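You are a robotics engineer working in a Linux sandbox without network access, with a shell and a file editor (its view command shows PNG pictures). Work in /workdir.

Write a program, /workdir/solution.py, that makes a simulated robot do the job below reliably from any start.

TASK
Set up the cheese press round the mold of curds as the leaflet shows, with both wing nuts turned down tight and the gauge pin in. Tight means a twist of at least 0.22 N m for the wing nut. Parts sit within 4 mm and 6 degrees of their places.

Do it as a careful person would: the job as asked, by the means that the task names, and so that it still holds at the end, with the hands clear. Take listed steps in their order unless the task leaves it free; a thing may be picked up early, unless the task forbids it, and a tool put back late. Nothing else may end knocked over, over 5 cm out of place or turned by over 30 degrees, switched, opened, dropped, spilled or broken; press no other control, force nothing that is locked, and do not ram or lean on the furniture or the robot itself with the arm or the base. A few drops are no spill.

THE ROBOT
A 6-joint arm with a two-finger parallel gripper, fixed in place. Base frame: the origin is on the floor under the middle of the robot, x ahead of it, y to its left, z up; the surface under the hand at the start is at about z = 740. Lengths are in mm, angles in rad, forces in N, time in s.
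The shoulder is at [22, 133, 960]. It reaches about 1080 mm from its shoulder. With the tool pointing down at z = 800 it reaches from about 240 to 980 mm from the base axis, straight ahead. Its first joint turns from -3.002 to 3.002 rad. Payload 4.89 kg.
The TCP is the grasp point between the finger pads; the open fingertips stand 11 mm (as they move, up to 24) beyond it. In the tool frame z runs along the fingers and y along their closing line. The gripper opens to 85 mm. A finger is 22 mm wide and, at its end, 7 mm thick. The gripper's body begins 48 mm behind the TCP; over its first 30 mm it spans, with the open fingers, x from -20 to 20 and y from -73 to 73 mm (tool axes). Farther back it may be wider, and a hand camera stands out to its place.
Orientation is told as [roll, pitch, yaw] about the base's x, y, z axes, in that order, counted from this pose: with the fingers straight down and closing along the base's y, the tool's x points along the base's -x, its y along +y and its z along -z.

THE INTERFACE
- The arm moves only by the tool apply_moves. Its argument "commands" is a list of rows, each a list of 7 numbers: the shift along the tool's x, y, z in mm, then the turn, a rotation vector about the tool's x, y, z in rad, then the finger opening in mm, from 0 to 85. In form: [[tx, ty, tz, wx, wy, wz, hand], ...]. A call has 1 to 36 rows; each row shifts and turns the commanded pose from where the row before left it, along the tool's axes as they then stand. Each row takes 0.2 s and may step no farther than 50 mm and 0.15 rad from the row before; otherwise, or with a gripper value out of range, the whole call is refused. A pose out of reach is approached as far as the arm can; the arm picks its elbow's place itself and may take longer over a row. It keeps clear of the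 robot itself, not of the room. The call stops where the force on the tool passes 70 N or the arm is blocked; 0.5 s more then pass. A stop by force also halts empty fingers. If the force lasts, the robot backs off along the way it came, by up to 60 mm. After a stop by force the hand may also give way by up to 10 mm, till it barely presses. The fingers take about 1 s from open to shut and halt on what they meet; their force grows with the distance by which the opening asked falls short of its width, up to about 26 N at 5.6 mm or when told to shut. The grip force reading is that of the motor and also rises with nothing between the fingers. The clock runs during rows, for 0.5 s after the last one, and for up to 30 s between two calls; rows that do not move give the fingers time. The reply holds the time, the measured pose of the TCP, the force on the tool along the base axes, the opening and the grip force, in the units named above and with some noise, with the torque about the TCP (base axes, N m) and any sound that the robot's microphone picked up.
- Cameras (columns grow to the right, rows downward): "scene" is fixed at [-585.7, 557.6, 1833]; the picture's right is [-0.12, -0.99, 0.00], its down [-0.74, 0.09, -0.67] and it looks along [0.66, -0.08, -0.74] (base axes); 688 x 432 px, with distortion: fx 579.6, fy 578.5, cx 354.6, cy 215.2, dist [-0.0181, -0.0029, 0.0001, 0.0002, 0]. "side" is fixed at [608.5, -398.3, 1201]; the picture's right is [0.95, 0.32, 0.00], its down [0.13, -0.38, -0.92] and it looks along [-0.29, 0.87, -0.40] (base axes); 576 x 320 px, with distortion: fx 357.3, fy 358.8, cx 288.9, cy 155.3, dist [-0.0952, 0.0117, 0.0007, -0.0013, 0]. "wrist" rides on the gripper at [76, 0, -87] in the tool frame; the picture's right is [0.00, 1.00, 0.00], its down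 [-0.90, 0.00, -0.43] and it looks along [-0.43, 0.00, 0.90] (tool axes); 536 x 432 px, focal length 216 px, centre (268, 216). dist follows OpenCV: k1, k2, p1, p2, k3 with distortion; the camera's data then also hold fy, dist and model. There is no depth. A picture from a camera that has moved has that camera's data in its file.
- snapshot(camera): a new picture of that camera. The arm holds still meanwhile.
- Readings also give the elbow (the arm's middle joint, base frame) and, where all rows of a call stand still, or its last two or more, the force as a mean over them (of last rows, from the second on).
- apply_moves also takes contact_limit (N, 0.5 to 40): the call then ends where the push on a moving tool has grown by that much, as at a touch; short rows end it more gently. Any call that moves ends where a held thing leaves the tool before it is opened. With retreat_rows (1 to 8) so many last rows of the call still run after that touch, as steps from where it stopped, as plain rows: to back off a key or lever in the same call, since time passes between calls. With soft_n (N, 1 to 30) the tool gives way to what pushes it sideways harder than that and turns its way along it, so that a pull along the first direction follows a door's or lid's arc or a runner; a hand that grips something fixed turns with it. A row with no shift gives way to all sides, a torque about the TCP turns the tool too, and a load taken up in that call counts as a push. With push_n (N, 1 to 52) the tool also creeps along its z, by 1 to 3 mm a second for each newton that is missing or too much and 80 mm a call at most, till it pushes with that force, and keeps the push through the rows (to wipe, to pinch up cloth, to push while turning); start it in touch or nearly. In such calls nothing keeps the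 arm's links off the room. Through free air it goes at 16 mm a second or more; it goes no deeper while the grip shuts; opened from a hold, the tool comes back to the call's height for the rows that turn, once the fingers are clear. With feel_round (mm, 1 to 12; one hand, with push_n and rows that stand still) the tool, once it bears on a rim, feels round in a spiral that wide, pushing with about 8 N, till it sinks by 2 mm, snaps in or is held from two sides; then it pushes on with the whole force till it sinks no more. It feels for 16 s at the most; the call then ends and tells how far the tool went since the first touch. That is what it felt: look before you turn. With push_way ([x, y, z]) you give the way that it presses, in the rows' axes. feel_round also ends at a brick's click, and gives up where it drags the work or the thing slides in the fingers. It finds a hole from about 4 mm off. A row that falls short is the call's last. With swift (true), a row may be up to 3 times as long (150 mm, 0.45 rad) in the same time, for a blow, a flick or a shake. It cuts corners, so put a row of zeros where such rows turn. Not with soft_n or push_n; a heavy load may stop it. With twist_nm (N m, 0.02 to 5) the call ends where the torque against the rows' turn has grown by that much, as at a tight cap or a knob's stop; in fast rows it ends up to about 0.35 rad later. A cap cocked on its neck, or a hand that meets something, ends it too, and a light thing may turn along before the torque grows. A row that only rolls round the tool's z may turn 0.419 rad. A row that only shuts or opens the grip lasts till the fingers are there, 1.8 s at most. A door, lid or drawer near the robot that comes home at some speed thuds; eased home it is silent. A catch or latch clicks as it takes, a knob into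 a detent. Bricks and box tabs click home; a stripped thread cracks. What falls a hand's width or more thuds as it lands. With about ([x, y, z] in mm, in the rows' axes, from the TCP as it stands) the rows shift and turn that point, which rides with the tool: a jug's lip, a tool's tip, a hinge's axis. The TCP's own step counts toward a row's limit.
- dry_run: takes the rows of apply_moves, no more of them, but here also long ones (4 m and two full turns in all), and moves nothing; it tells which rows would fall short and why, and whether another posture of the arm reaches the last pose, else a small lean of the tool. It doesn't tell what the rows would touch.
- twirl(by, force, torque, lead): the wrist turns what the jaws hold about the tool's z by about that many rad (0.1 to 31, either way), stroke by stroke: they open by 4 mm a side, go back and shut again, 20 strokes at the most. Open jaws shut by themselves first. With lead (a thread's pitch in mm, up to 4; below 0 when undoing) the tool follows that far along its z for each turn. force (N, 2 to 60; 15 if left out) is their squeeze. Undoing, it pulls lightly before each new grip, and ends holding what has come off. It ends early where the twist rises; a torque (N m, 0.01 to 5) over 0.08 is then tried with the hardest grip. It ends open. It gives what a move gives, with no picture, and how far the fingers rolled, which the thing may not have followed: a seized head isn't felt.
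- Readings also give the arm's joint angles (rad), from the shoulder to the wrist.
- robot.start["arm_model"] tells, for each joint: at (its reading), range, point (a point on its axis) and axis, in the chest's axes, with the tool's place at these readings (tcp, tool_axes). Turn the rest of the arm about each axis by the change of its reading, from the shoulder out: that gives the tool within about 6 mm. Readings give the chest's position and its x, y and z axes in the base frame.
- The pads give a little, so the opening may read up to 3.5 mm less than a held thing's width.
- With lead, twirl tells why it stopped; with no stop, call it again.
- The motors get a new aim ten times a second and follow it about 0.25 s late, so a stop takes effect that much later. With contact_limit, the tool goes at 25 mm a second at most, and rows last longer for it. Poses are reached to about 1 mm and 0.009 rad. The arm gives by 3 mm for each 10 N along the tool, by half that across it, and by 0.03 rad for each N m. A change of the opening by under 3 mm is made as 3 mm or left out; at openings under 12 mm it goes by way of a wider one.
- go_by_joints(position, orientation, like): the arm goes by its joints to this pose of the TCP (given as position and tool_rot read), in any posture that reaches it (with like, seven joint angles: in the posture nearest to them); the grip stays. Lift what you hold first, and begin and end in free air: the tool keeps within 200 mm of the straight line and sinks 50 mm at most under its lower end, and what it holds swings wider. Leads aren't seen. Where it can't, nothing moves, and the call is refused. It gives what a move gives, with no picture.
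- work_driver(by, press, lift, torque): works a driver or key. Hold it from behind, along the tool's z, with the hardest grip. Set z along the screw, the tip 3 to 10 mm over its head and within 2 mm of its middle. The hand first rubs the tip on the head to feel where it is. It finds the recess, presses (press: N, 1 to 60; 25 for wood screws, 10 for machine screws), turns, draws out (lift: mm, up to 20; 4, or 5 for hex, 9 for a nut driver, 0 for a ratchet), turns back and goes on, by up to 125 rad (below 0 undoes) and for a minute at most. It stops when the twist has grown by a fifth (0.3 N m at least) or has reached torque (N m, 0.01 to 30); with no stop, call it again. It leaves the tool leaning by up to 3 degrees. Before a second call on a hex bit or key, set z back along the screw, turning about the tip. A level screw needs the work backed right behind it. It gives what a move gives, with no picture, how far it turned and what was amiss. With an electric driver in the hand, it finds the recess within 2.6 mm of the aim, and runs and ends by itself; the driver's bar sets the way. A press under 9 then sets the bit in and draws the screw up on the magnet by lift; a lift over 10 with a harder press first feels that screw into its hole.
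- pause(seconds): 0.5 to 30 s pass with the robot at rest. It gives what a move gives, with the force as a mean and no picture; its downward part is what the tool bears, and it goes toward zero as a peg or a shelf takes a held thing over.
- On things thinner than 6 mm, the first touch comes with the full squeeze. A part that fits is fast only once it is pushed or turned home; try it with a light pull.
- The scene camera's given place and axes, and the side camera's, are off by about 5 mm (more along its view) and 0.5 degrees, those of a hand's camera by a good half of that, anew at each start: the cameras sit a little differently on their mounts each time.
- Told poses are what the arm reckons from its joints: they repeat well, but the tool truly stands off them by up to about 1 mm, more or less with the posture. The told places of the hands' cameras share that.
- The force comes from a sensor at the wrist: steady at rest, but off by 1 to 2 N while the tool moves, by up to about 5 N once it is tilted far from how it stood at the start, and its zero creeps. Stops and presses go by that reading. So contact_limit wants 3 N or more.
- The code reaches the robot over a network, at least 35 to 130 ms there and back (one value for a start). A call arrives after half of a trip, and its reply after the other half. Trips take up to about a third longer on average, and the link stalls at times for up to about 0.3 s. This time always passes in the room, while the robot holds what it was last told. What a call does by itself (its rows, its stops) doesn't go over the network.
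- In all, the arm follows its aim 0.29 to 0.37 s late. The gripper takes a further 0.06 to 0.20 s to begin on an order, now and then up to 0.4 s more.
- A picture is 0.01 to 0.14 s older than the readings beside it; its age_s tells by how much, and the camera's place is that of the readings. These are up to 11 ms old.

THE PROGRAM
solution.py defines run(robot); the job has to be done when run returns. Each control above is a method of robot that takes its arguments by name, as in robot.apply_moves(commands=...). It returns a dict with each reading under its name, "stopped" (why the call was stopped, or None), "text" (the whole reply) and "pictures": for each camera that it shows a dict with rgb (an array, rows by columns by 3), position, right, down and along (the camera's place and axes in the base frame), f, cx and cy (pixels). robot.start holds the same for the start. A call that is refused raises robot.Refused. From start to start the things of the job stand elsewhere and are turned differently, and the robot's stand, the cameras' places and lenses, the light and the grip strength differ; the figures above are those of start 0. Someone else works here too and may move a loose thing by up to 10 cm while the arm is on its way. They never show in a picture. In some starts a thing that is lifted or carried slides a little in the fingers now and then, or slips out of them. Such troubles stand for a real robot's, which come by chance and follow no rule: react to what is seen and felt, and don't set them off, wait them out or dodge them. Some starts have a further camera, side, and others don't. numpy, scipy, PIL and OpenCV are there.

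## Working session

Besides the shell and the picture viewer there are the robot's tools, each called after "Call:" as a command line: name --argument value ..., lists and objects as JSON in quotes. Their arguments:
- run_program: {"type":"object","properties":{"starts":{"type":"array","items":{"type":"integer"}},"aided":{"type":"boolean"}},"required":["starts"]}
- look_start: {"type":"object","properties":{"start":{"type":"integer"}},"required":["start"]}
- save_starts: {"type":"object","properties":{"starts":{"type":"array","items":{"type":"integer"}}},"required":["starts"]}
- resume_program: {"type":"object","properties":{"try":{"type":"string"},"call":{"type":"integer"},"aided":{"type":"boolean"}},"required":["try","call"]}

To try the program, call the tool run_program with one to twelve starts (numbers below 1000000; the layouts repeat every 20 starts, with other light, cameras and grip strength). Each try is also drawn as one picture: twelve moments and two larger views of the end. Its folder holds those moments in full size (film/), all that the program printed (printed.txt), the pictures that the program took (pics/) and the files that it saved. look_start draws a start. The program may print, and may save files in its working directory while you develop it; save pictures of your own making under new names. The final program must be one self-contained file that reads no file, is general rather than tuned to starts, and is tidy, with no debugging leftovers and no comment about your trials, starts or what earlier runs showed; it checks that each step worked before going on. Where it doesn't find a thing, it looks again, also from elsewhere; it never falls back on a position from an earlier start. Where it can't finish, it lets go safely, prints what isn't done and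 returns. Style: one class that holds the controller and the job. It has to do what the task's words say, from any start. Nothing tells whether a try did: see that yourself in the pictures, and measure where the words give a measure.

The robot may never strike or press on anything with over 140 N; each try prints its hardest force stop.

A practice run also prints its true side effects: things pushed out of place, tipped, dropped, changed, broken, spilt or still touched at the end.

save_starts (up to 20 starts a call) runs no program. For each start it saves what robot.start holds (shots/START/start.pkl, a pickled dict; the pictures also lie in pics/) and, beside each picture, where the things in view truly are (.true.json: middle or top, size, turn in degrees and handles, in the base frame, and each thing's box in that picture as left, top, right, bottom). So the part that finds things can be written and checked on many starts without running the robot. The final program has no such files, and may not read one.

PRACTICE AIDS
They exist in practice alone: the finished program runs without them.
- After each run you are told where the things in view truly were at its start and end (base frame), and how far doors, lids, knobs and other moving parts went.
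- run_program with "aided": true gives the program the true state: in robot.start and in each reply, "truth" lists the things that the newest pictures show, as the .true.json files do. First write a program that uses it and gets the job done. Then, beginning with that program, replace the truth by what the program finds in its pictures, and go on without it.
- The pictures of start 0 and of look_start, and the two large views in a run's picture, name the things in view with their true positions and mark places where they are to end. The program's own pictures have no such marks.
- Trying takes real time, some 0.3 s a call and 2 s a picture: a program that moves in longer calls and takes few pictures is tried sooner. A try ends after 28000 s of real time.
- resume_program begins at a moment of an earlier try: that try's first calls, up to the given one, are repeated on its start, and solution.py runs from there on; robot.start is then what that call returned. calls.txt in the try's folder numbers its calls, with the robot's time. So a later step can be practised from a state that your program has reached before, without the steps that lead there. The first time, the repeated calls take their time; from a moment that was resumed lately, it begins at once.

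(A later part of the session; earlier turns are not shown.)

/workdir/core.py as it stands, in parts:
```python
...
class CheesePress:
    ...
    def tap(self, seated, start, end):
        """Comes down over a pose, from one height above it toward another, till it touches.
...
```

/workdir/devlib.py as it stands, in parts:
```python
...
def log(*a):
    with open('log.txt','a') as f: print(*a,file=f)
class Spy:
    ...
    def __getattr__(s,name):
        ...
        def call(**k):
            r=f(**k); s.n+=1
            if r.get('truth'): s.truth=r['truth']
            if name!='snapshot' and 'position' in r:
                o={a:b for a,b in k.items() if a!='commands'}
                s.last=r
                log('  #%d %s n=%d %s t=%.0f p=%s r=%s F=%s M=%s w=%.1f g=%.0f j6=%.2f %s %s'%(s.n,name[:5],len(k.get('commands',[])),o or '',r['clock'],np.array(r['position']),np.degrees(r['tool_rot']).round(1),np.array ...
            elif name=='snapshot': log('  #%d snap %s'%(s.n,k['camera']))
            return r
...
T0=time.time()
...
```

View /workdir/runs/021_start2/film.png

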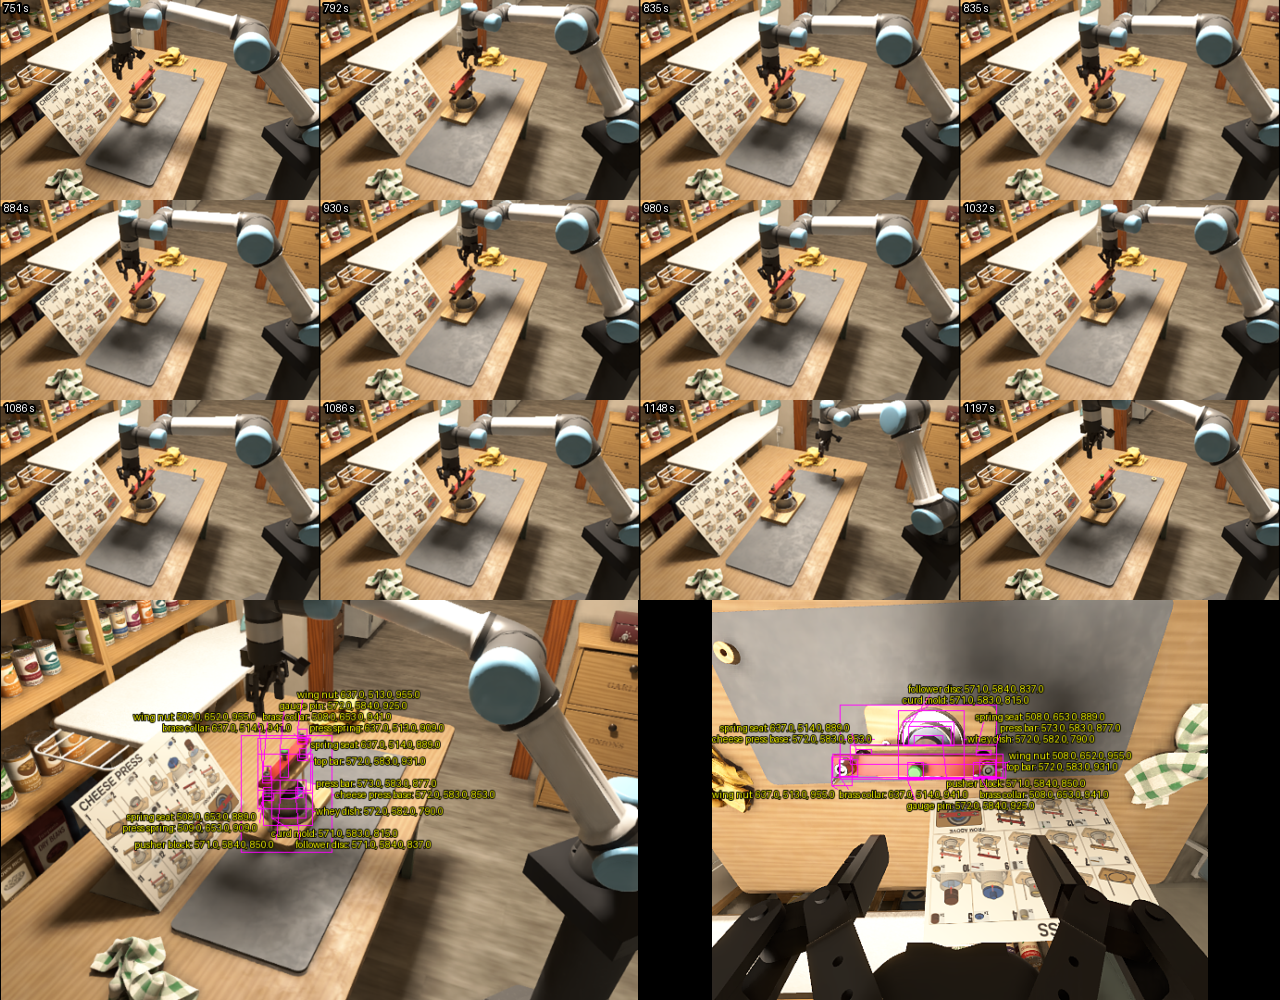

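```bash
cd /workdir; awk '/^  #558 /,/^  #638 /' runs/021_start2/log.txt | sed 's/{"joints allow.*//; s/{.mean force.*//' | cut -c1-210; ls -la --time-style=full-iso runs/021_start2 | head -20; ls -la --time-style=full-iso runs/021_start2/pics | sed -n '4,8p;$p'
```

```text
  #558 apply n=29  t=1017 p=[ 637.4  513.6 1005. ] r=[   0.    -0.1 -173.6] F=[-0.1  0.5  0.6] M=[-0.09  0.02  0.  ] w=49.6 g=0 j6=-2.70  
  #559 snap wrist
  #560 apply n=2  t=1019 p=[637.4 513.6 989.2] r=[   0.2    0.2 -172.3] F=[-0.1  1.   1.1] M=[-0.17  0.    0.01] w=49.6 g=0 j6=-2.72  
  #561 apply n=2  t=1020 p=[637.4 513.6 989.1] r=[   0.2    0.2 -172.3] F=[0.2 1.  0.9] M=[-0.18  0.03  0.  ] w=49.6 g=0 j6=-2.72  
  #562 apply n=7 {'contact_limit': 5.0} t=1022 p=[637.3 513.7 974.9] r=[   0.2    0.2 -172.3] F=[0.  1.  1.1] M=[-0.16  0.02  0.02] w=49.6 g=0 j6=-2.72  
  #563 apply n=3  t=1024 p=[637.4 513.3 975. ] r=[   0.    -0.3 -172.3] F=[ 0.2 -0.1  0.7] M=[-0.29  0.08  0.03] w=16.8 g=27 j6=-2.72  
  #564 apply n=15 {'twist_nm': 0.15} t=1029 p=[637.3 513.3 974.5] r=[ 0.  0. 24.] F=[0.2 0.7 0.4] M=[-0.09  0.05 -0.09] w=16.4 g=26 j6=0.13 stopped in row 14: the torque grew by the amount asked; the commanded 
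  #565 apply n=3  t=1030 p=[637.3 513.3 974.5] r=[ 0.   0.  21.2] F=[0.9 1.4 1.1] M=[-0.24  0.14  0.1 ] w=16.4 g=25 j6=0.18  
  #566 apply n=5  t=1032 p=[637.4 513.3 974.4] r=[0.  0.  7.4] F=[0.3 1.6 0.8] M=[-0.24  0.03  0.14] w=16.8 g=26 j6=0.42  
  #567 apply n=3  t=1034 p=[637.4 513.3 974.4] r=[0.  0.  7.4] F=[0.2 1.5 1. ] M=[-0.23  0.05  0.02] w=49.6 g=0 j6=0.42  
#567 stroke -2.72 3.15 0.12 31.44 False
  #568 apply n=10  t=1036 p=[637.6 513.3 974.6] r=[   0.1   -0.1 -172.8] F=[0.2 0.4 0.6] M=[-0.09  0.05  0.02] w=49.6 g=0 j6=-2.72  
  #569 apply n=3  t=1039 p=[637.6 513.3 974.7] r=[   0.1   -0.1 -172.8] F=[0.5 1.  0.4] M=[-0.09  0.06  0.04] w=16.8 g=25 j6=-2.72  
  #570 apply n=15 {'twist_nm': 0.15} t=1040 p=[637.7 513.3 974.7] r=[  0.1  -0.1 179. ] F=[1.6 1.  0.4] M=[-0.13  0.23 -0.11] w=16.4 g=25 j6=-2.57 stopped in row 2: the torque grew by the amount asked; the comm
  #571 apply n=3  t=1041 p=[637.7 513.3 974.7] r=[  0.   -0.1 176. ] F=[0.6 0.8 0.8] M=[-0.16  0.14  0.08] w=16.4 g=25 j6=-2.52  
  #572 apply n=5  t=1043 p=[637.6 513.  974.7] r=[  0.   -0.1 161.9] F=[0.4 0.9 0.6] M=[-0.15  0.03  0.14] w=16.8 g=26 j6=-2.27  
  #573 apply n=4  t=1044 p=[637.3 513.2 974.6] r=[  0.   -0.1 152.9] F=[0.4 0.5 1.1] M=[-0.18  0.09  1.61] w=20.0 g=36 j6=-2.12  
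  #574 apply n=3  t=1046 p=[637.3 513.2 974.6] r=[  0.   -0.1 150.4] F=[0.3 0.7 0.7] M=[-0.14  0.07  0.01] w=50.8 g=0 j6=-2.07  
#574 stroke -2.72 0.60 1.59 32.04 False
  #575 apply n=2  t=1047 p=[ 637.1  512.9 1004.5] r=[  0.   -0.1 150.4] F=[0.7 0.9 0.7] M=[-0.14  0.11 -0.01] w=50.8 g=0 j6=-2.07  
#575 turn_down 0.55 0 0 err[ 0.1  0.5 -0.5] T0
  #576 apply n=6  t=1049 p=[ 508.4  653.6 1004.5] r=[  0.1   0.2 148. ] F=[0.8 0.3 0.6] M=[-0.05  0.13  0.01] w=50.8 g=0 j6=-1.78  
  #577 snap wrist
  #578 apply n=2  t=1051 p=[507.7 652.1 989.3] r=[  0.1   0.2 146.8] F=[0.6 1.  1.8] M=[-0.15  0.11  0.02] w=50.4 g=0 j6=-1.76  
  #579 apply n=2  t=1052 p=[508.3 653.  989.2] r=[ -0.3  -0.4 147.3] F=[0.5 1.  1.3] M=[-0.15  0.08  0.01] w=50.8 g=0 j6=-1.77  
  #580 apply n=2  t=1053 p=[506.9 652.5 989.1] r=[  0.2  -0.3 147.3] F=[0.7 1.  1.1] M=[-0.17  0.12  0.01] w=50.8 g=0 j6=-1.77  
  #581 apply n=7 {'contact_limit': 5.0} t=1055 p=[507.  652.5 974.5] r=[  0.2  -0.3 147.3] F=[0.6 1.  1.1] M=[-0.16  0.11  0.01] w=50.4 g=0 j6=-1.77  
  #582 apply n=3  t=1057 p=[507.1 652.9 974.6] r=[  0.    0.  147.3] F=[1.  2.6 1.6] M=[-0.09  0.09  0.02] w=16.8 g=30 j6=-1.77  
  #583 apply n=15 {'twist_nm': 0.15} t=1058 p=[507.7 653.1 974.3] r=[  0.2   0.2 118.1] F=[0.5 1.1 0.6] M=[-0.16 -0.01 -0.1 ] w=16.4 g=29 j6=-1.26 stopped in row 3: the torque grew by the amount asked; the comm
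  #584 apply n=3  t=1060 p=[507.7 653.2 974.3] r=[  0.2   0.2 115.1] F=[0.3 0.7 1.3] M=[-0.14  0.06  0.11] w=16.4 g=29 j6=-1.21  
  #585 apply n=5  t=1062 p=[507.8 653.3 974.3] r=[  0.2   0.2 102.3] F=[0.5 0.9 0.7] M=[-0.13  0.05  0.12] w=16.4 g=29 j6=-0.99  
  #586 apply n=5  t=1063 p=[508.  653.3 974.2] r=[ 0.2  0.2 90.6] F=[1.  0.9 0.7] M=[-0.13  0.12  0.11] w=16.4 g=29 j6=-0.78  
  #587 apply n=5  t=1065 p=[508.2 653.3 974.2] r=[ 0.2  0.2 77.9] F=[0.7 0.5 0.7] M=[-0.09  0.02  0.12] w=16.4 g=30 j6=-0.56  
  #588 apply n=5  t=1067 p=[508.2 653.3 974.4] r=[ 0.   0.2 65.8] F=[3.2 0.1 1.3] M=[-0.18  0.06  0.15] w=16.8 g=29 j6=-0.35  
  #589 apply n=4  t=1068 p=[508.3 653.1 974.4] r=[-0.2  0.  55.6] F=[ 2.2 -0.4  0.7] M=[-0.15 -0.02  0.15] w=16.8 g=29 j6=-0.17  
  #590 apply n=4  t=1070 p=[508.4 653.1 974.3] r=[-0.3 -0.1 45.3] F=[ 2.8 -0.7  0. ] M=[-0.11  0.11  0.17] w=16.8 g=29 j6=0.01  
  #591 apply n=4  t=1071 p=[508.2 652.9 974.3] r=[-0.4  0.1 35.9] F=[ 3.  -1.   0.7] M=[-0.15  0.11  0.14] w=16.8 g=29 j6=0.17  
  #592 apply n=4  t=1073 p=[507.9 652.6 973.8] r=[-0.4  0.1 25. ] F=[ 2.8 -0.6  0.9] M=[-0.12  0.02  0.18] w=16.8 g=30 j6=0.36  
  #593 apply n=4  t=1074 p=[507.8 652.6 973.8] r=[-0.3  0.  16.6] F=[ 3.  -0.2  1. ] M=[-0.18  0.03  0.21] w=16.8 g=30 j6=0.51  
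  #594 apply n=4  t=1076 p=[507.8 652.6 973.8] r=[-0.3  0.   9.9] F=[ 3.2 -0.6  0.9] M=[-0.17 -0.01  0.21] w=16.8 g=30 j6=0.63  
  #595 apply n=4  t=1077 p=[507.8 652.5 973.8] r=[-0.3 -0.1  3. ] F=[ 3.1 -0.3  1. ] M=[-0.13  0.04  0.19] w=16.8 g=30 j6=0.75  
  #596 apply n=4  t=1079 p=[507.8 652.5 973.7] r=[-0.3 -0.1 -5.1] F=[ 3.5 -0.6  1. ] M=[-0.08  0.05  0.21] w=16.8 g=30 j6=0.89  
  #597 apply n=4  t=1080 p=[507.7 652.5 973.7] r=[ -0.3  -0.2 -11.8] F=[ 3.7 -0.2  1.1] M=[-0.17  0.12  0.19] w=16.8 g=30 j6=1.01  
  #598 apply n=4  t=1082 p=[507.7 652.5 973.7] r=[ -0.3  -0.1 -20. ] F=[ 3.1 -0.5  0.7] M=[-0.12  0.01  0.24] w=16.8 g=29 j6=1.15  
  #599 apply n=3  t=1083 p=[507.7 652.5 973.7] r=[ -0.3  -0.2 -25.1] F=[ 3.1 -0.5  0.6] M=[-0.11  0.02  0.23] w=16.8 g=30 j6=1.24  
  #600 apply n=3  t=1084 p=[507.7 652.5 973.7] r=[ -0.2  -0.2 -31. ] F=[ 3.1 -0.3  0.4] M=[-0.12  0.03  0.25] w=16.8 g=30 j6=1.34  
  #601 apply n=3  t=1086 p=[507.6 652.6 974.3] r=[ -0.2  -0.2 -31.3] F=[0.2 1.5 0.7] M=[-0.24  0.05 -0.01] w=50.0 g=0 j6=1.35  
#601 stroke -1.77 3.11 0.24 31.41 False
  #602 apply n=10  t=1089 p=[507.2 652.6 974.5] r=[  0.2   0.  148.9] F=[0.6 0.7 0.2] M=[-0.12  0.1   0.  ] w=50.0 g=0 j6=-1.80  
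  #603 apply n=3  t=1091 p=[507.2 652.5 974.5] r=[  0.2   0.  148.9] F=[0.8 0.8 0.4] M=[-0.11  0.11  0.04] w=16.8 g=28 j6=-1.80  
  #604 apply n=3  t=1093 p=[507.2 652.5 974.5] r=[  0.2   0.  145.7] F=[0.8 1.2 1. ] M=[-0.13  0.17  0.21] w=16.8 g=28 j6=-1.74  
  #605 apply n=4  t=1094 p=[507.2 652.6 974.5] r=[  0.1   0.  139.3] F=[0.3 1.  1. ] M=[-0.11  0.15  0.2 ] w=16.8 g=29 j6=-1.63  
  #606 apply n=4  t=1096 p=[507.3 652.6 974.5] r=[  0.1  -0.1 132.6] F=[-0.1  1.2  0.6] M=[-0.19 -0.04  0.25] w=16.8 g=29 j6=-1.51  
  #607 apply n=3  t=1097 p=[507.3 652.6 974.4] r=[  0.1  -0.1 128.8] F=[0.5 0.3 0.3] M=[0.02 0.17 0.24] w=16.8 g=29 j6=-1.45  
  #608 apply n=3  t=1098 p=[507.4 652.7 974.4] r=[  0.2   0.  124.1] F=[0.8 0.7 0.1] M=[-0.19  0.    0.24] w=16.8 g=29 j6=-1.37  
  #609 apply n=3  t=1100 p=[507.4 652.7 974.4] r=[  0.2   0.  119.6] F=[1.  0.3 0.9] M=[-0.13  0.08  0.22] w=16.8 g=29 j6=-1.29  
  #610 apply n=3  t=1101 p=[507.5 652.4 974.4] r=[  0.2   0.  114.8] F=[ 1.4  0.7 -0.1] M=[-0.3  -0.11  0.9 ] w=17.6 g=31 j6=-1.20  
  #611 apply n=3  t=1103 p=[507.5 652.5 974.4] r=[  0.2   0.  113.3] F=[0.7 1.3 0.5] M=[-0.19  0.12 -0.01] w=50.4 g=0 j6=-1.18  
#611 stroke -1.80 0.59 0.90 32.01 False
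  #612 apply n=2  t=1104 p=[ 507.5  652.8 1004.9] r=[  0.2   0.  113.3] F=[0.9 1.4 0.3] M=[-0.22  0.15  0.01] w=50.4 g=0 j6=-1.18  
#612 turn_down 0.53 0 0 err[-0.4  0.6 -0.6] T0
  #613 apply n=6  t=1106 p=[ 636.9  513.7 1004.4] r=[ -0.1   0.1 152.9] F=[0.1 1.  0.8] M=[-0.18  0.06 -0.01] w=50.4 g=0 j6=-2.12  
  #614 snap wrist
  #615 apply n=6  t=1108 p=[637.  513.5 988.6] r=[   0.5   -0.2 -171.5] F=[0.5 1.3 0.4] M=[-0.2   0.11  0.01] w=50.4 g=0 j6=-2.73  
  #616 apply n=2  t=1109 p=[637.  513.5 988.4] r=[   0.     0.1 -171.6] F=[0.9 1.2 1.3] M=[-0.2   0.16  0.01] w=50.4 g=0 j6=-2.73  
  #617 apply n=7 {'contact_limit': 5.0} t=1111 p=[637.1 513.5 974.4] r=[   0.     0.1 -171.6] F=[0.1 1.  1. ] M=[-0.18  0.04  0.03] w=50.4 g=0 j6=-2.73  
  #618 apply n=3  t=1113 p=[637.1 513.2 974.5] r=[   0.1    0.1 -171.6] F=[ 0.7 -0.5  1.3] M=[-0.1   0.15  0.02] w=16.8 g=32 j6=-2.73  
  #619 apply n=3  t=1114 p=[637.  513.1 974.4] r=[   0.     0.1 -174.5] F=[-0.2 -0.2  1.3] M=[-0.08  0.09  0.1 ] w=16.8 g=32 j6=-2.69  
  #620 apply n=5  t=1116 p=[637.4 513.1 974.3] r=[  0.    0.1 171. ] F=[-1.2 -2.5  0.6] M=[-0.21  0.08  0.15] w=16.4 g=31 j6=-2.43  
  #621 apply n=4  t=1118 p=[637.  513.1 974.3] r=[  0.    0.2 159.8] F=[-2.1 -1.8  0.8] M=[-0.19  0.11  0.34] w=16.8 g=32 j6=-2.24  
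  #622 apply n=3  t=1119 p=[636.9 513.2 974.3] r=[  0.1   0.2 157.7] F=[-2.4 -2.8  1. ] M=[-0.27  0.04  0.86] w=17.2 g=34 j6=-2.20  
  #623 apply n=3  t=1121 p=[636.9 513.2 974.4] r=[  0.1   0.2 157.6] F=[0.  0.9 0.6] M=[-0.14  0.03  0.02] w=50.4 g=0 j6=-2.20  
#623 stroke -2.73 0.54 0.83 32.58 False
  #624 apply n=2  t=1122 p=[ 636.6  513.2 1004.3] r=[ -0.4   0.2 156.1] F=[1.  0.7 0.2] M=[-0.11  0.17 -0.01] w=50.4 g=0 j6=-2.17  
#624 turn_down 0.51 ? 1 err[ 0.1  0.5 -0.6] T0
  #625 apply n=7  t=1125 p=[ 508.7  653.  1004.1] r=[  0.1  -0.2 114.6] F=[1.1 0.4 0.7] M=[-0.06  0.19  0.01] w=50.4 g=0 j6=-1.20  
  #626 snap wrist
  #627 apply n=6  t=1127 p=[507.5 652.5 988.6] r=[  0.2  -0.2 151.4] F=[0.8 1.  1.3] M=[-0.17  0.14  0.03] w=50.4 g=0 j6=-1.84  
  #628 apply n=2  t=1128 p=[507.4 652.5 988.7] r=[  0.1   0.3 151.4] F=[-0.1  1.2  1.1] M=[-0.19  0.01  0.02] w=50.4 g=0 j6=-1.84  
  #629 apply n=7 {'contact_limit': 5.0} t=1130 p=[507.5 652.4 974.5] r=[  0.1   0.3 151.4] F=[0.5 0.4 1.1] M=[-0.08  0.09  0.02] w=50.4 g=0 j6=-1.84  
  #630 apply n=3  t=1132 p=[507.7 652.7 974.7] r=[  0.1   0.3 151.4] F=[1.6 1.9 1.5] M=[-0.03  0.12  0.03] w=16.8 g=32 j6=-1.84  
  #631 apply n=3  t=1134 p=[507.6 652.7 974.7] r=[  0.    0.3 148.4] F=[0.3 1.1 0.7] M=[-0.16  0.06  0.17] w=16.8 g=33 j6=-1.79  
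  #632 apply n=4  t=1135 p=[507.6 652.7 974.6] r=[  0.    0.3 138.5] F=[0.9 0.9 0.9] M=[-0.11  0.14  0.05] w=16.8 g=32 j6=-1.62  
  #633 apply n=5  t=1137 p=[507.6 652.7 974.6] r=[  0.    0.3 124.3] F=[0.8 0.3 1.3] M=[-0.09  0.18  0.21] w=16.8 g=32 j6=-1.37  
  #634 apply n=4  t=1138 p=[507.6 652.7 974.6] r=[  0.    0.3 117.4] F=[1.7 1.  0.8] M=[-0.23  0.17  0.31] w=16.8 g=33 j6=-1.25  
  #635 apply n=3  t=1140 p=[507.7 652.7 974.6] r=[  0.    0.2 115. ] F=[-0.3  0.6  1.7] M=[-0.02  0.17  0.99] w=17.6 g=35 j6=-1.21  
  #636 apply n=3  t=1142 p=[507.6 652.7 974.6] r=[  0.    0.3 113. ] F=[0.1 1.  1.4] M=[-0.16  0.06  0.01] w=50.4 g=0 j6=-1.17  
#636 stroke -1.84 0.64 0.97 32.64 False
  #637 apply n=2  t=1143 p=[ 507.5  652.5 1004.5] r=[  0.    0.3 113. ] F=[1.  0.6 0.2] M=[-0.1   0.17  0.  ] w=50.4 g=0 j6=-1.17  
#637 turn_down 0.40 ? 2 err[-0.4  0.6 -0.8] T0
#637 advance pin 1142.60 4001.85
  #638 apply n=16  t=1148 p=[759.6 253.6 929.3] r=[ 0.   0.  43.3] F=[0.5 0.8 1.1] M=[-0.13  0.1   0.01] w=85.2 g=0 j6=-0.59  
total 1792
drwxr-xr-x  4 agent agent    4096 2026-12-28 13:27:25.509062817 +0000 .
drwxr-xr-x 23 agent agent    4096 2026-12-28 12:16:22.128906994 +0000 ..
-rw-r--r--  1 agent agent   15547 1970-01-01 00:00:00.000000000 +0000 calls.txt
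drwxr-xr-x  2 agent agent    4096 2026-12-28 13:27:25.481062816 +0000 film
-rw-r--r--  1 agent agent 1659165 1970-01-01 00:00:00.000000000 +0000 film.png
-rw-r--r--  1 agent agent   45846 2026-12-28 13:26:27.780007274 +0000 log.txt
drwxr-xr-x  2 agent agent    4096 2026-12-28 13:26:23.463645201 +0000 pics
-rw-r--r--  1 agent agent     161 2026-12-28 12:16:23.864907058 +0000 printed.txt
-rw-r--r--  1 agent agent   78709 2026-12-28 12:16:22.134206370 +0000 solution.py
-rw-r--r-- 1 agent agent    196 1970-01-01 00:00:00.000000000 +0000 506_wrist.json
-rw-r--r-- 1 agent agent 289459 1970-01-01 00:00:00.000000000 +0000 506_wrist.png
-rw-r--r-- 1 agent agent    200 1970-01-01 00:00:00.000000000 +0000 508_wrist.json
-rw-r--r-- 1 agent agent 316944 1970-01-01 00:00:00.000000000 +0000 508_wrist.png
-rw-r--r-- 1 agent agent    198 1970-01-01 00:00:00.000000000 +0000 526_wrist.json
-rw-r--r-- 1 agent agent 285977 1970-01-01 00:00:00.000000000 +0000 727_wrist.png
```

```bash
cd /workdir; for r in 013 014 015 016 018 019 020 021; do d=$(ls -d runs/${r}_*); echo $d $(stat -c '%y' $d/solution.py | cut -c12-19) $(stat -c '%y' $d/film.png $d/film | tail -1| cut -c12-19) $(grep -c '^  #' $d/log.txt) calls $(grep -c snap $d/log.txt) snaps; done; cat runs/020_start2/printed.txt | cut -c1-200; grep -i -c 'sound\|crack' runs/021_start2/log.txt; grep -i 'sound\|crack' runs/021_start2/log.txt | cut -c1-400| head; sed -n '448,462p' runs/021_start2/calls.txt; uptime
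```

```text
runs/013_start2 07:41:14 07:41:53 8 calls 4 snaps
runs/014_start2 07:42:43 07:54:14 118 calls 32 snaps
runs/015_start2 07:55:33 08:46:49 259 calls 56 snaps
runs/016_start2 08:54:58 09:35:27 52 calls 11 snaps
runs/018_start2 09:54:54 09:59:40 35 calls 7 snaps
runs/019_start2 10:00:33 10:55:54 190 calls 2 snaps
runs/020_start2 10:58:01 11:58:34 170 calls 8 snaps
runs/021_start2 12:16:22 13:27:25 214 calls 17 snaps
42.0 [0.01, 0.06, 0.04, 0.04, 0.03, 0.04, 0.02, 0.05, 0.01, 0.04, 0.01, 0.04] z 957.1 [958.0, 961.0] [942.0, 942.0] [890.0, 890.0]
42.0 [0.04, 0.04, 0.04, 0.05, 0.04, 0.05, 0.04, 0.03, -0.02, -0.01, -0.01, 0.05] z 957.0 [958.0, 958.0] [942.0, 942.0] [890.0, 890.0]
42.0 [0.02, 0.05, 0.01, 0.03] z 955.9 [956.0, 958.0] [942.0, 942.0] [890.0, 890.0]
42.0 [-0.01, -0.02, 0.01, -0.02] z 955.7 [956.0, 956.0] [942.0, 942.0] [890.0, 890.0]
42.0 [0.03, 0.02, 0.04, 0.1] z 954.6 [955.0, 956.0] [941.0, 942.0] [889.0, 890.0]
42.0 [0.08, 0.11, 0.13, 0.3] z 954.5 [955.0, 955.0] [941.0, 941.0] [889.0, 889.0]
clock: 1063.5
position: [637.1, 513.2, 974.9]
tool_rot: [-0.009, 0.0, 1.241]
ft_force: [0.2, 0.9, 0.5]
torque: [-0.12, 0.08, -0.2]
grip_width: 42.0
grip_force: 38.1
joint angles: [0.555, 0.7, 0.0, 1.049, 1.754, 1.578, -0.686]
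elbow: [289.1, 150.0, 1285.1]
joints allow a turn about the tool's z of: [3.665, -2.269]
chest position: [0.1, 0.0, 959.9]
chest axes: [[1.0, 0.0, 0.0], [0.0, 1.0, 0.0], [0.0
42.0 [-0.2] z 954.5 [955.0, 955.0] [941.0, 941.0] [889.0, 889.0]
clock: 1077.0
position: [507.8, 652.8, 974.5]
tool_rot: [-0.001, -0.003, 0.874]
ft_force: [0.3, 1.5, 1.3]
torque: [-0.05, 0.35, -0.2]
grip_width: 41.6
grip_force: 36.7
joint angles: [0.799, 0.754, 0.0, 0.951, 1.709, 1.573, -0.075]
elbow: [258.1, 214.0, 1270.0]
joints allow a turn about the tool's z of: [3.142, -2.967]
chest position: [0.1, 0.0, 959.9]
chest axes: [[1.0, 0.0, 0.0], [0.0, 1.0, 0.0],
42.0 [-0.2] z 954.5 [955.0, 955.0] [941.0, 941.0] [889.0, 889.0]
clock: 1091.5
position: [637.2, 512.7, 974.1]
tool_rot: [-0.004, 0.002, 0.278]
ft_force: [0.9, 0.8, 0.1]
torque: [-0.14, 0.15, 0.02]
grip_width: 33.2
grip_force: 0.0
joint angles: [0.553, 0.703, 0.0, 1.042, 1.744, 1.574, 0.276]
elbow: [290.2, 150.0, 1284.1]
joints allow a turn about the tool's z of: [2.793, -3.316]
chest position: [0.1, 0.0, 959.9]
chest axes: [[1.0, 0.0, 0.0], [0.0, 1.0, 0.0], [0
42.0 [0.02] z 954.4 [955.0, 955.0] [941.0, 941.0] [889.0, 889.0]
ck tight_2 621
0
448 749.6 s apply_moves
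449 749.7 s snapshot
450 751.5 s apply_moves
451 751.5 s snapshot
452 756.3 s apply_moves
453 756.4 s snapshot
454 757.7 s apply_moves
455 758.8 s apply_moves
456 760.9 s apply_moves
457 762.8 s apply_moves
458 767.4 s apply_moves
459 770.2 s apply_moves
460 772.9 s apply_moves
461 775.1 s apply_moves
462 779.2 s apply_moves
 13:39:35 up  7:34,  0 users,  load average: 0.07, 0.02, 0.00
```

```bash
cd /workdir
python3 - <<'EOF'
s=open('/workdir/devlib.py').read()
s=s.replace("log('  #%d %s n=%d %s t=%.0f p=","log('  #%d R%.0f %s n=%d %s t=%.0f p=").replace("%(s.n,name[:5],len(","%(s.n,time.time()-T0,name[:5],len(")
s=s.replace("log('  #%d snap %s'%(s.n,k['camera']))","log('  #%d R%.0f snap %s'%(s.n,time.time()-T0,k['camera']))")
s=s.replace("'stopped','text','pictures','truth')}","'stopped','text','pictures','truth','mean force',\"joints allow a turn about the tool's z of\") and not a.startswith('stopped')}")
open('/workdir/devlib.py','w').write(s)
EOF
cat > solution.py <<'EOF'
import sys,time; sys.path.insert(0,"/workdir")
import devlib
def run(robot):
    t=time.time(); out=[time.strftime('%H:%M:%S')]
    robot.pause(seconds=10); out.append(round(time.time()-t,1)); t=time.time()
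    robot.apply_moves(commands=[[0,0,-1,0,0,0,85]]*25); out.append(round(time.time()-t,1)); t=time.time()
    robot.apply_moves(commands=[[0,0,-1,0,0,0,85]]); out.append(round(time.time()-t,1)); t=time.time()
    robot.snapshot(camera='wrist'); out.append(round(time.time()-t,1)); t=time.time()
    print(out,time.strftime('%H:%M:%S'))
EOF
```

```text
(no output)
```

Call:
run_program --starts '[2,9,11]' --aided true

```text
start 2: the program ran to its end; ended at 17 s after 4 calls; force stops 0; side effects: none; picture: runs/022_start2/film.png
truly, at the start (base frame, mm): cheese press base middle [573.0, 582.0, 853.0], turned 133.0 degrees; whey dish middle [406.0, 760.0, 763.0], turned -45.0 degrees; curd mold middle [265.0, 803.0, 784.0], turned -45.0 degrees; follower disc middle [293.0, 654.0, 766.0], turned -45.0 degrees; pusher block middle [179.0, 679.0, 771.0], turned -32.0 degrees; press bar middle [374.0, 492.0, 760.0], turned -18.0 degrees; top bar middle [802.0, 421.0, 758.0], turned -45.0 degrees; spring seat middle [626.0, 173.0, 744.0], turned 2.0 degrees; press spring middle [781.0, 365.0, 768.0], turned -108.0 degrees; brass collar middle [780.0, 274.0, 756.0], turned -148.0 degrees; spring seat middle [589.0, 308.0, 756.0], turned -68.0 degrees; press spring middle [542.0, 292.0, 768.0], turned 157.0 degrees; brass collar middle [621.0, 233.0, 756.0], turned 60.0 degrees; gauge pin middle [707.0, 205.0, 792.0], turned -45.0 degrees; wing nut middle [663.0, 304.0, 760.0], turned 31.0 degrees; wing nut middle [694.0, 447.0, 760.0], turned -142.0 degrees
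truly, at the end (base frame, mm): cheese press base middle [573.0, 582.0, 853.0], turned 133.0 degrees; whey dish middle [406.0, 760.0, 763.0], turned -45.0 degrees; curd mold middle [265.0, 803.0, 784.0], turned -45.0 degrees; follower disc middle [293.0, 654.0, 766.0], turned -45.0 degrees; pusher block middle [179.0, 679.0, 771.0], turned -32.0 degrees; press bar middle [374.0, 492.0, 760.0], turned -18.0 degrees; top bar middle [802.0, 421.0, 758.0], turned -45.0 degrees; spring seat middle [626.0, 173.0, 744.0], turned 2.0 degrees; press spring middle [781.0, 365.0, 768.0], turned -108.0 degrees; brass collar middle [780.0, 274.0, 756.0], turned -148.0 degrees; spring seat middle [589.0, 308.0, 756.0], turned -68.0 degrees; press spring middle [542.0, 292.0, 768.0], turned 157.0 degrees; brass collar middle [621.0, 233.0, 756.0], turned 60.0 degrees; gauge pin middle [707.0, 205.0, 792.0], turned -45.0 degrees; wing nut middle [663.0, 304.0, 760.0], turned 31.0 degrees; wing nut middle [694.0, 447.0, 760.0], turned -142.0 degrees
['13:41:18', 22.6, 15.9, 3.0, 1.1] 13:42:00

start 9: the program ran to its end; ended at 18 s after 4 calls; force stops 0; side effects: none; picture: runs/022_start9/film.png
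truly, at the start (base frame, mm): cheese press base middle [537.0, 495.0, 853.0], turned -45.0 degrees; whey dish middle [406.0, 690.0, 763.0], turned -45.0 degrees; curd mold middle [265.0, 732.0, 784.0], turned -45.0 degrees; follower disc middle [285.0, 459.0, 765.0], turned -132.0 degrees; pusher block middle [163.0, 603.0, 771.0], turned 32.0 degrees; press bar middle [484.0, 366.0, 760.0], turned 136.0 degrees; top bar middle [802.0, 350.0, 758.0], turned -45.0 degrees; spring seat middle [694.0, 395.0, 756.0], turned -45.0 degrees; press spring middle [594.0, 130.0, 756.0], turned -113.0 degrees; brass collar middle [605.0, 259.0, 756.0], turned 6.0 degrees; spring seat middle [751.0, 308.0, 756.0], turned 129.0 degrees; press spring middle [614.0, 198.0, 768.0], turned -115.0 degrees; brass collar middle [665.0, 272.0, 756.0], turned 38.0 degrees; gauge pin middle [707.0, 134.0, 792.0], turned -45.0 degrees; wing nut middle [678.0, 172.0, 760.0], turned -48.0 degrees; wing nut middle [682.0, 82.0, 760.0], turned -160.0 degrees
truly, at the end (base frame, mm): cheese press base middle [537.0, 495.0, 853.0], turned -45.0 degrees; whey dish middle [406.0, 690.0, 763.0], turned -45.0 degrees; curd mold middle [265.0, 732.0, 784.0], turned -45.0 degrees; follower disc middle [285.0, 459.0, 765.0], turned -132.0 degrees; pusher block middle [163.0, 603.0, 771.0], turned 32.0 degrees; press bar middle [484.0, 366.0, 760.0], turned 136.0 degrees; top bar middle [802.0, 350.0, 758.0], turned -45.0 degrees; spring seat middle [694.0, 395.0, 756.0], turned -45.0 degrees; press spring middle [594.0, 130.0, 756.0], turned -113.0 degrees; brass collar middle [605.0, 259.0, 756.0], turned 6.0 degrees; spring seat middle [751.0, 308.0, 756.0], turned 129.0 degrees; press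 spring middle [614.0, 198.0, 768.0], turned -115.0 degrees; brass collar middle [665.0, 272.0, 756.0], turned 38.0 degrees; gauge pin middle [707.0, 134.0, 792.0], turned -45.0 degrees; wing nut middle [678.0, 172.0, 760.0], turned -48.0 degrees; wing nut middle [682.0, 82.0, 760.0], turned -160.0 degrees
['13:41:17', 21.4, 15.7, 3.3, 1.2] 13:41:59

start 11: the program ran to its end; ended at 17 s after 4 calls; force stops 0; side effects: none; picture: runs/022_start11/film.png
truly, at the start (base frame, mm): cheese press base middle [502.0, 672.0, 853.0], turned -45.0 degrees; whey dish middle [371.0, 866.0, 763.0], turned -45.0 degrees; curd mold middle [230.0, 909.0, 784.0], turned -45.0 degrees; follower disc middle [258.0, 760.0, 766.0], turned -45.0 degrees; pusher block middle [154.0, 720.0, 766.0], turned -11.0 degrees; press bar middle [365.0, 587.0, 760.0], turned -69.0 degrees; top bar middle [767.0, 527.0, 758.0], turned -45.0 degrees; spring seat middle [640.0, 360.0, 756.0], turned 24.0 degrees; press spring middle [768.0, 460.0, 768.0], turned -58.0 degrees; brass collar middle [697.0, 274.0, 756.0], turned 16.0 degrees; spring seat middle [732.0, 411.0, 756.0], turned -106.0 degrees; press spring middle [460.0, 363.0, 756.0], turned 115.0 degrees; brass collar middle [573.0, 326.0, 756.0], turned 34.0 degrees; gauge pin middle [672.0, 311.0, 792.0], turned -45.0 degrees; wing nut middle [660.0, 514.0, 760.0], turned -121.0 degrees; wing nut middle [549.0, 460.0, 760.0], turned 132.0 degrees
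truly, at the end (base frame, mm): cheese press base middle [502.0, 672.0, 853.0], turned -45.0 degrees; whey dish middle [371.0, 866.0, 763.0], turned -45.0 degrees; curd mold middle [230.0, 909.0, 784.0], turned -45.0 degrees; follower disc middle [258.0, 760.0, 766.0], turned -45.0 degrees; pusher block middle [154.0, 720.0, 766.0], turned -11.0 degrees; press bar middle [365.0, 587.0, 760.0], turned -69.0 degrees; top bar middle [767.0, 527.0, 758.0], turned -45.0 degrees; spring seat middle [640.0, 360.0, 756.0], turned 24.0 degrees; press spring middle [768.0, 460.0, 768.0], turned -58.0 degrees; brass collar middle [697.0, 274.0, 756.0], turned 16.0 degrees; spring seat middle [732.0, 411.0, 756.0], turned -106.0 degrees; press spring middle [460.0, 363.0, 756.0], turned 115.0 degrees; brass collar middle [573.0, 326.0, 756.0], turned 34.0 degrees; gauge pin middle [672.0, 311.0, 792.0], turned -45.0 degrees; wing nut middle [660.0, 514.0, 760.0], turned -121.0 degrees; wing nut middle [549.0, 460.0, 760.0], turned 132.0 degrees
['13:41:18', 26.8, 16.1, 3.6, 0.9] 13:42:05
```

Call:
run_program --starts '[1]' --aided true

```text
start 1: the program ran to its end; ended at 17 s after 4 calls; force stops 0; side effects: none; picture: runs/023_start1/film.png
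truly, at the start (base frame, mm): cheese press base middle [396.0, 566.0, 853.0], turned -45.0 degrees; whey dish middle [265.0, 760.0, 763.0], turned -45.0 degrees; curd mold middle [124.0, 803.0, 784.0], turned -45.0 degrees; follower disc middle [87.0, 580.0, 764.0], turned 153.0 degrees; pusher block middle [6.0, 785.0, 768.0], turned 117.0 degrees; press bar middle [337.0, 422.0, 760.0], turned -34.0 degrees; top bar middle [661.0, 421.0, 758.0], turned -45.0 degrees; spring seat middle [675.0, 244.0, 753.0], turned 40.0 degrees; press spring middle [454.0, 301.0, 768.0], turned 149.0 degrees; brass collar middle [637.0, 282.0, 756.0], turned 127.0 degrees; spring seat middle [598.0, 416.0, 756.0], turned 120.0 degrees; press spring middle [554.0, 158.0, 768.0], turned 135.0 degrees; brass collar middle [706.0, 304.0, 756.0], turned -94.0 degrees; gauge pin middle [566.0, 205.0, 792.0], turned -45.0 degrees; wing nut middle [445.0, 197.0, 749.0], turned -175.0 degrees; wing nut middle [648.0, 198.0, 749.0], turned -89.0 degrees
truly, at the end (base frame, mm): cheese press base middle [396.0, 566.0, 853.0], turned -45.0 degrees; whey dish middle [265.0, 760.0, 763.0], turned -45.0 degrees; curd mold middle [124.0, 803.0, 784.0], turned -45.0 degrees; follower disc middle [87.0, 580.0, 764.0], turned 153.0 degrees; pusher block middle [6.0, 785.0, 768.0], turned 117.0 degrees; press bar middle [337.0, 422.0, 760.0], turned -34.0 degrees; top bar middle [661.0, 421.0, 758.0], turned -45.0 degrees; spring seat middle [675.0, 244.0, 753.0], turned 40.0 degrees; press spring middle [454.0, 301.0, 768.0], turned 149.0 degrees; brass collar middle [637.0, 282.0, 756.0], turned 127.0 degrees; spring seat middle [598.0, 416.0, 756.0], turned 120.0 degrees; press spring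 middle [554.0, 158.0, 768.0], turned 135.0 degrees; brass collar middle [706.0, 304.0, 756.0], turned -94.0 degrees; gauge pin middle [566.0, 205.0, 792.0], turned -45.0 degrees; wing nut middle [445.0, 197.0, 749.0], turned -175.0 degrees; wing nut middle [648.0, 198.0, 749.0], turned -89.0 degrees
['13:42:49', 16.7, 9.4, 2.0, 0.8] 13:43:18
```

```bash
cd /workdir
cat > solution.py <<'EOF'
import sys,time; sys.path.insert(0,"/workdir")
import devlib
def run(robot):
    t=time.time(); a=time.strftime('%H:%M:%S')
    robot.pause(seconds=15)
    print(a,round(time.time()-t,1))
EOF
```

```text
(no output)
```

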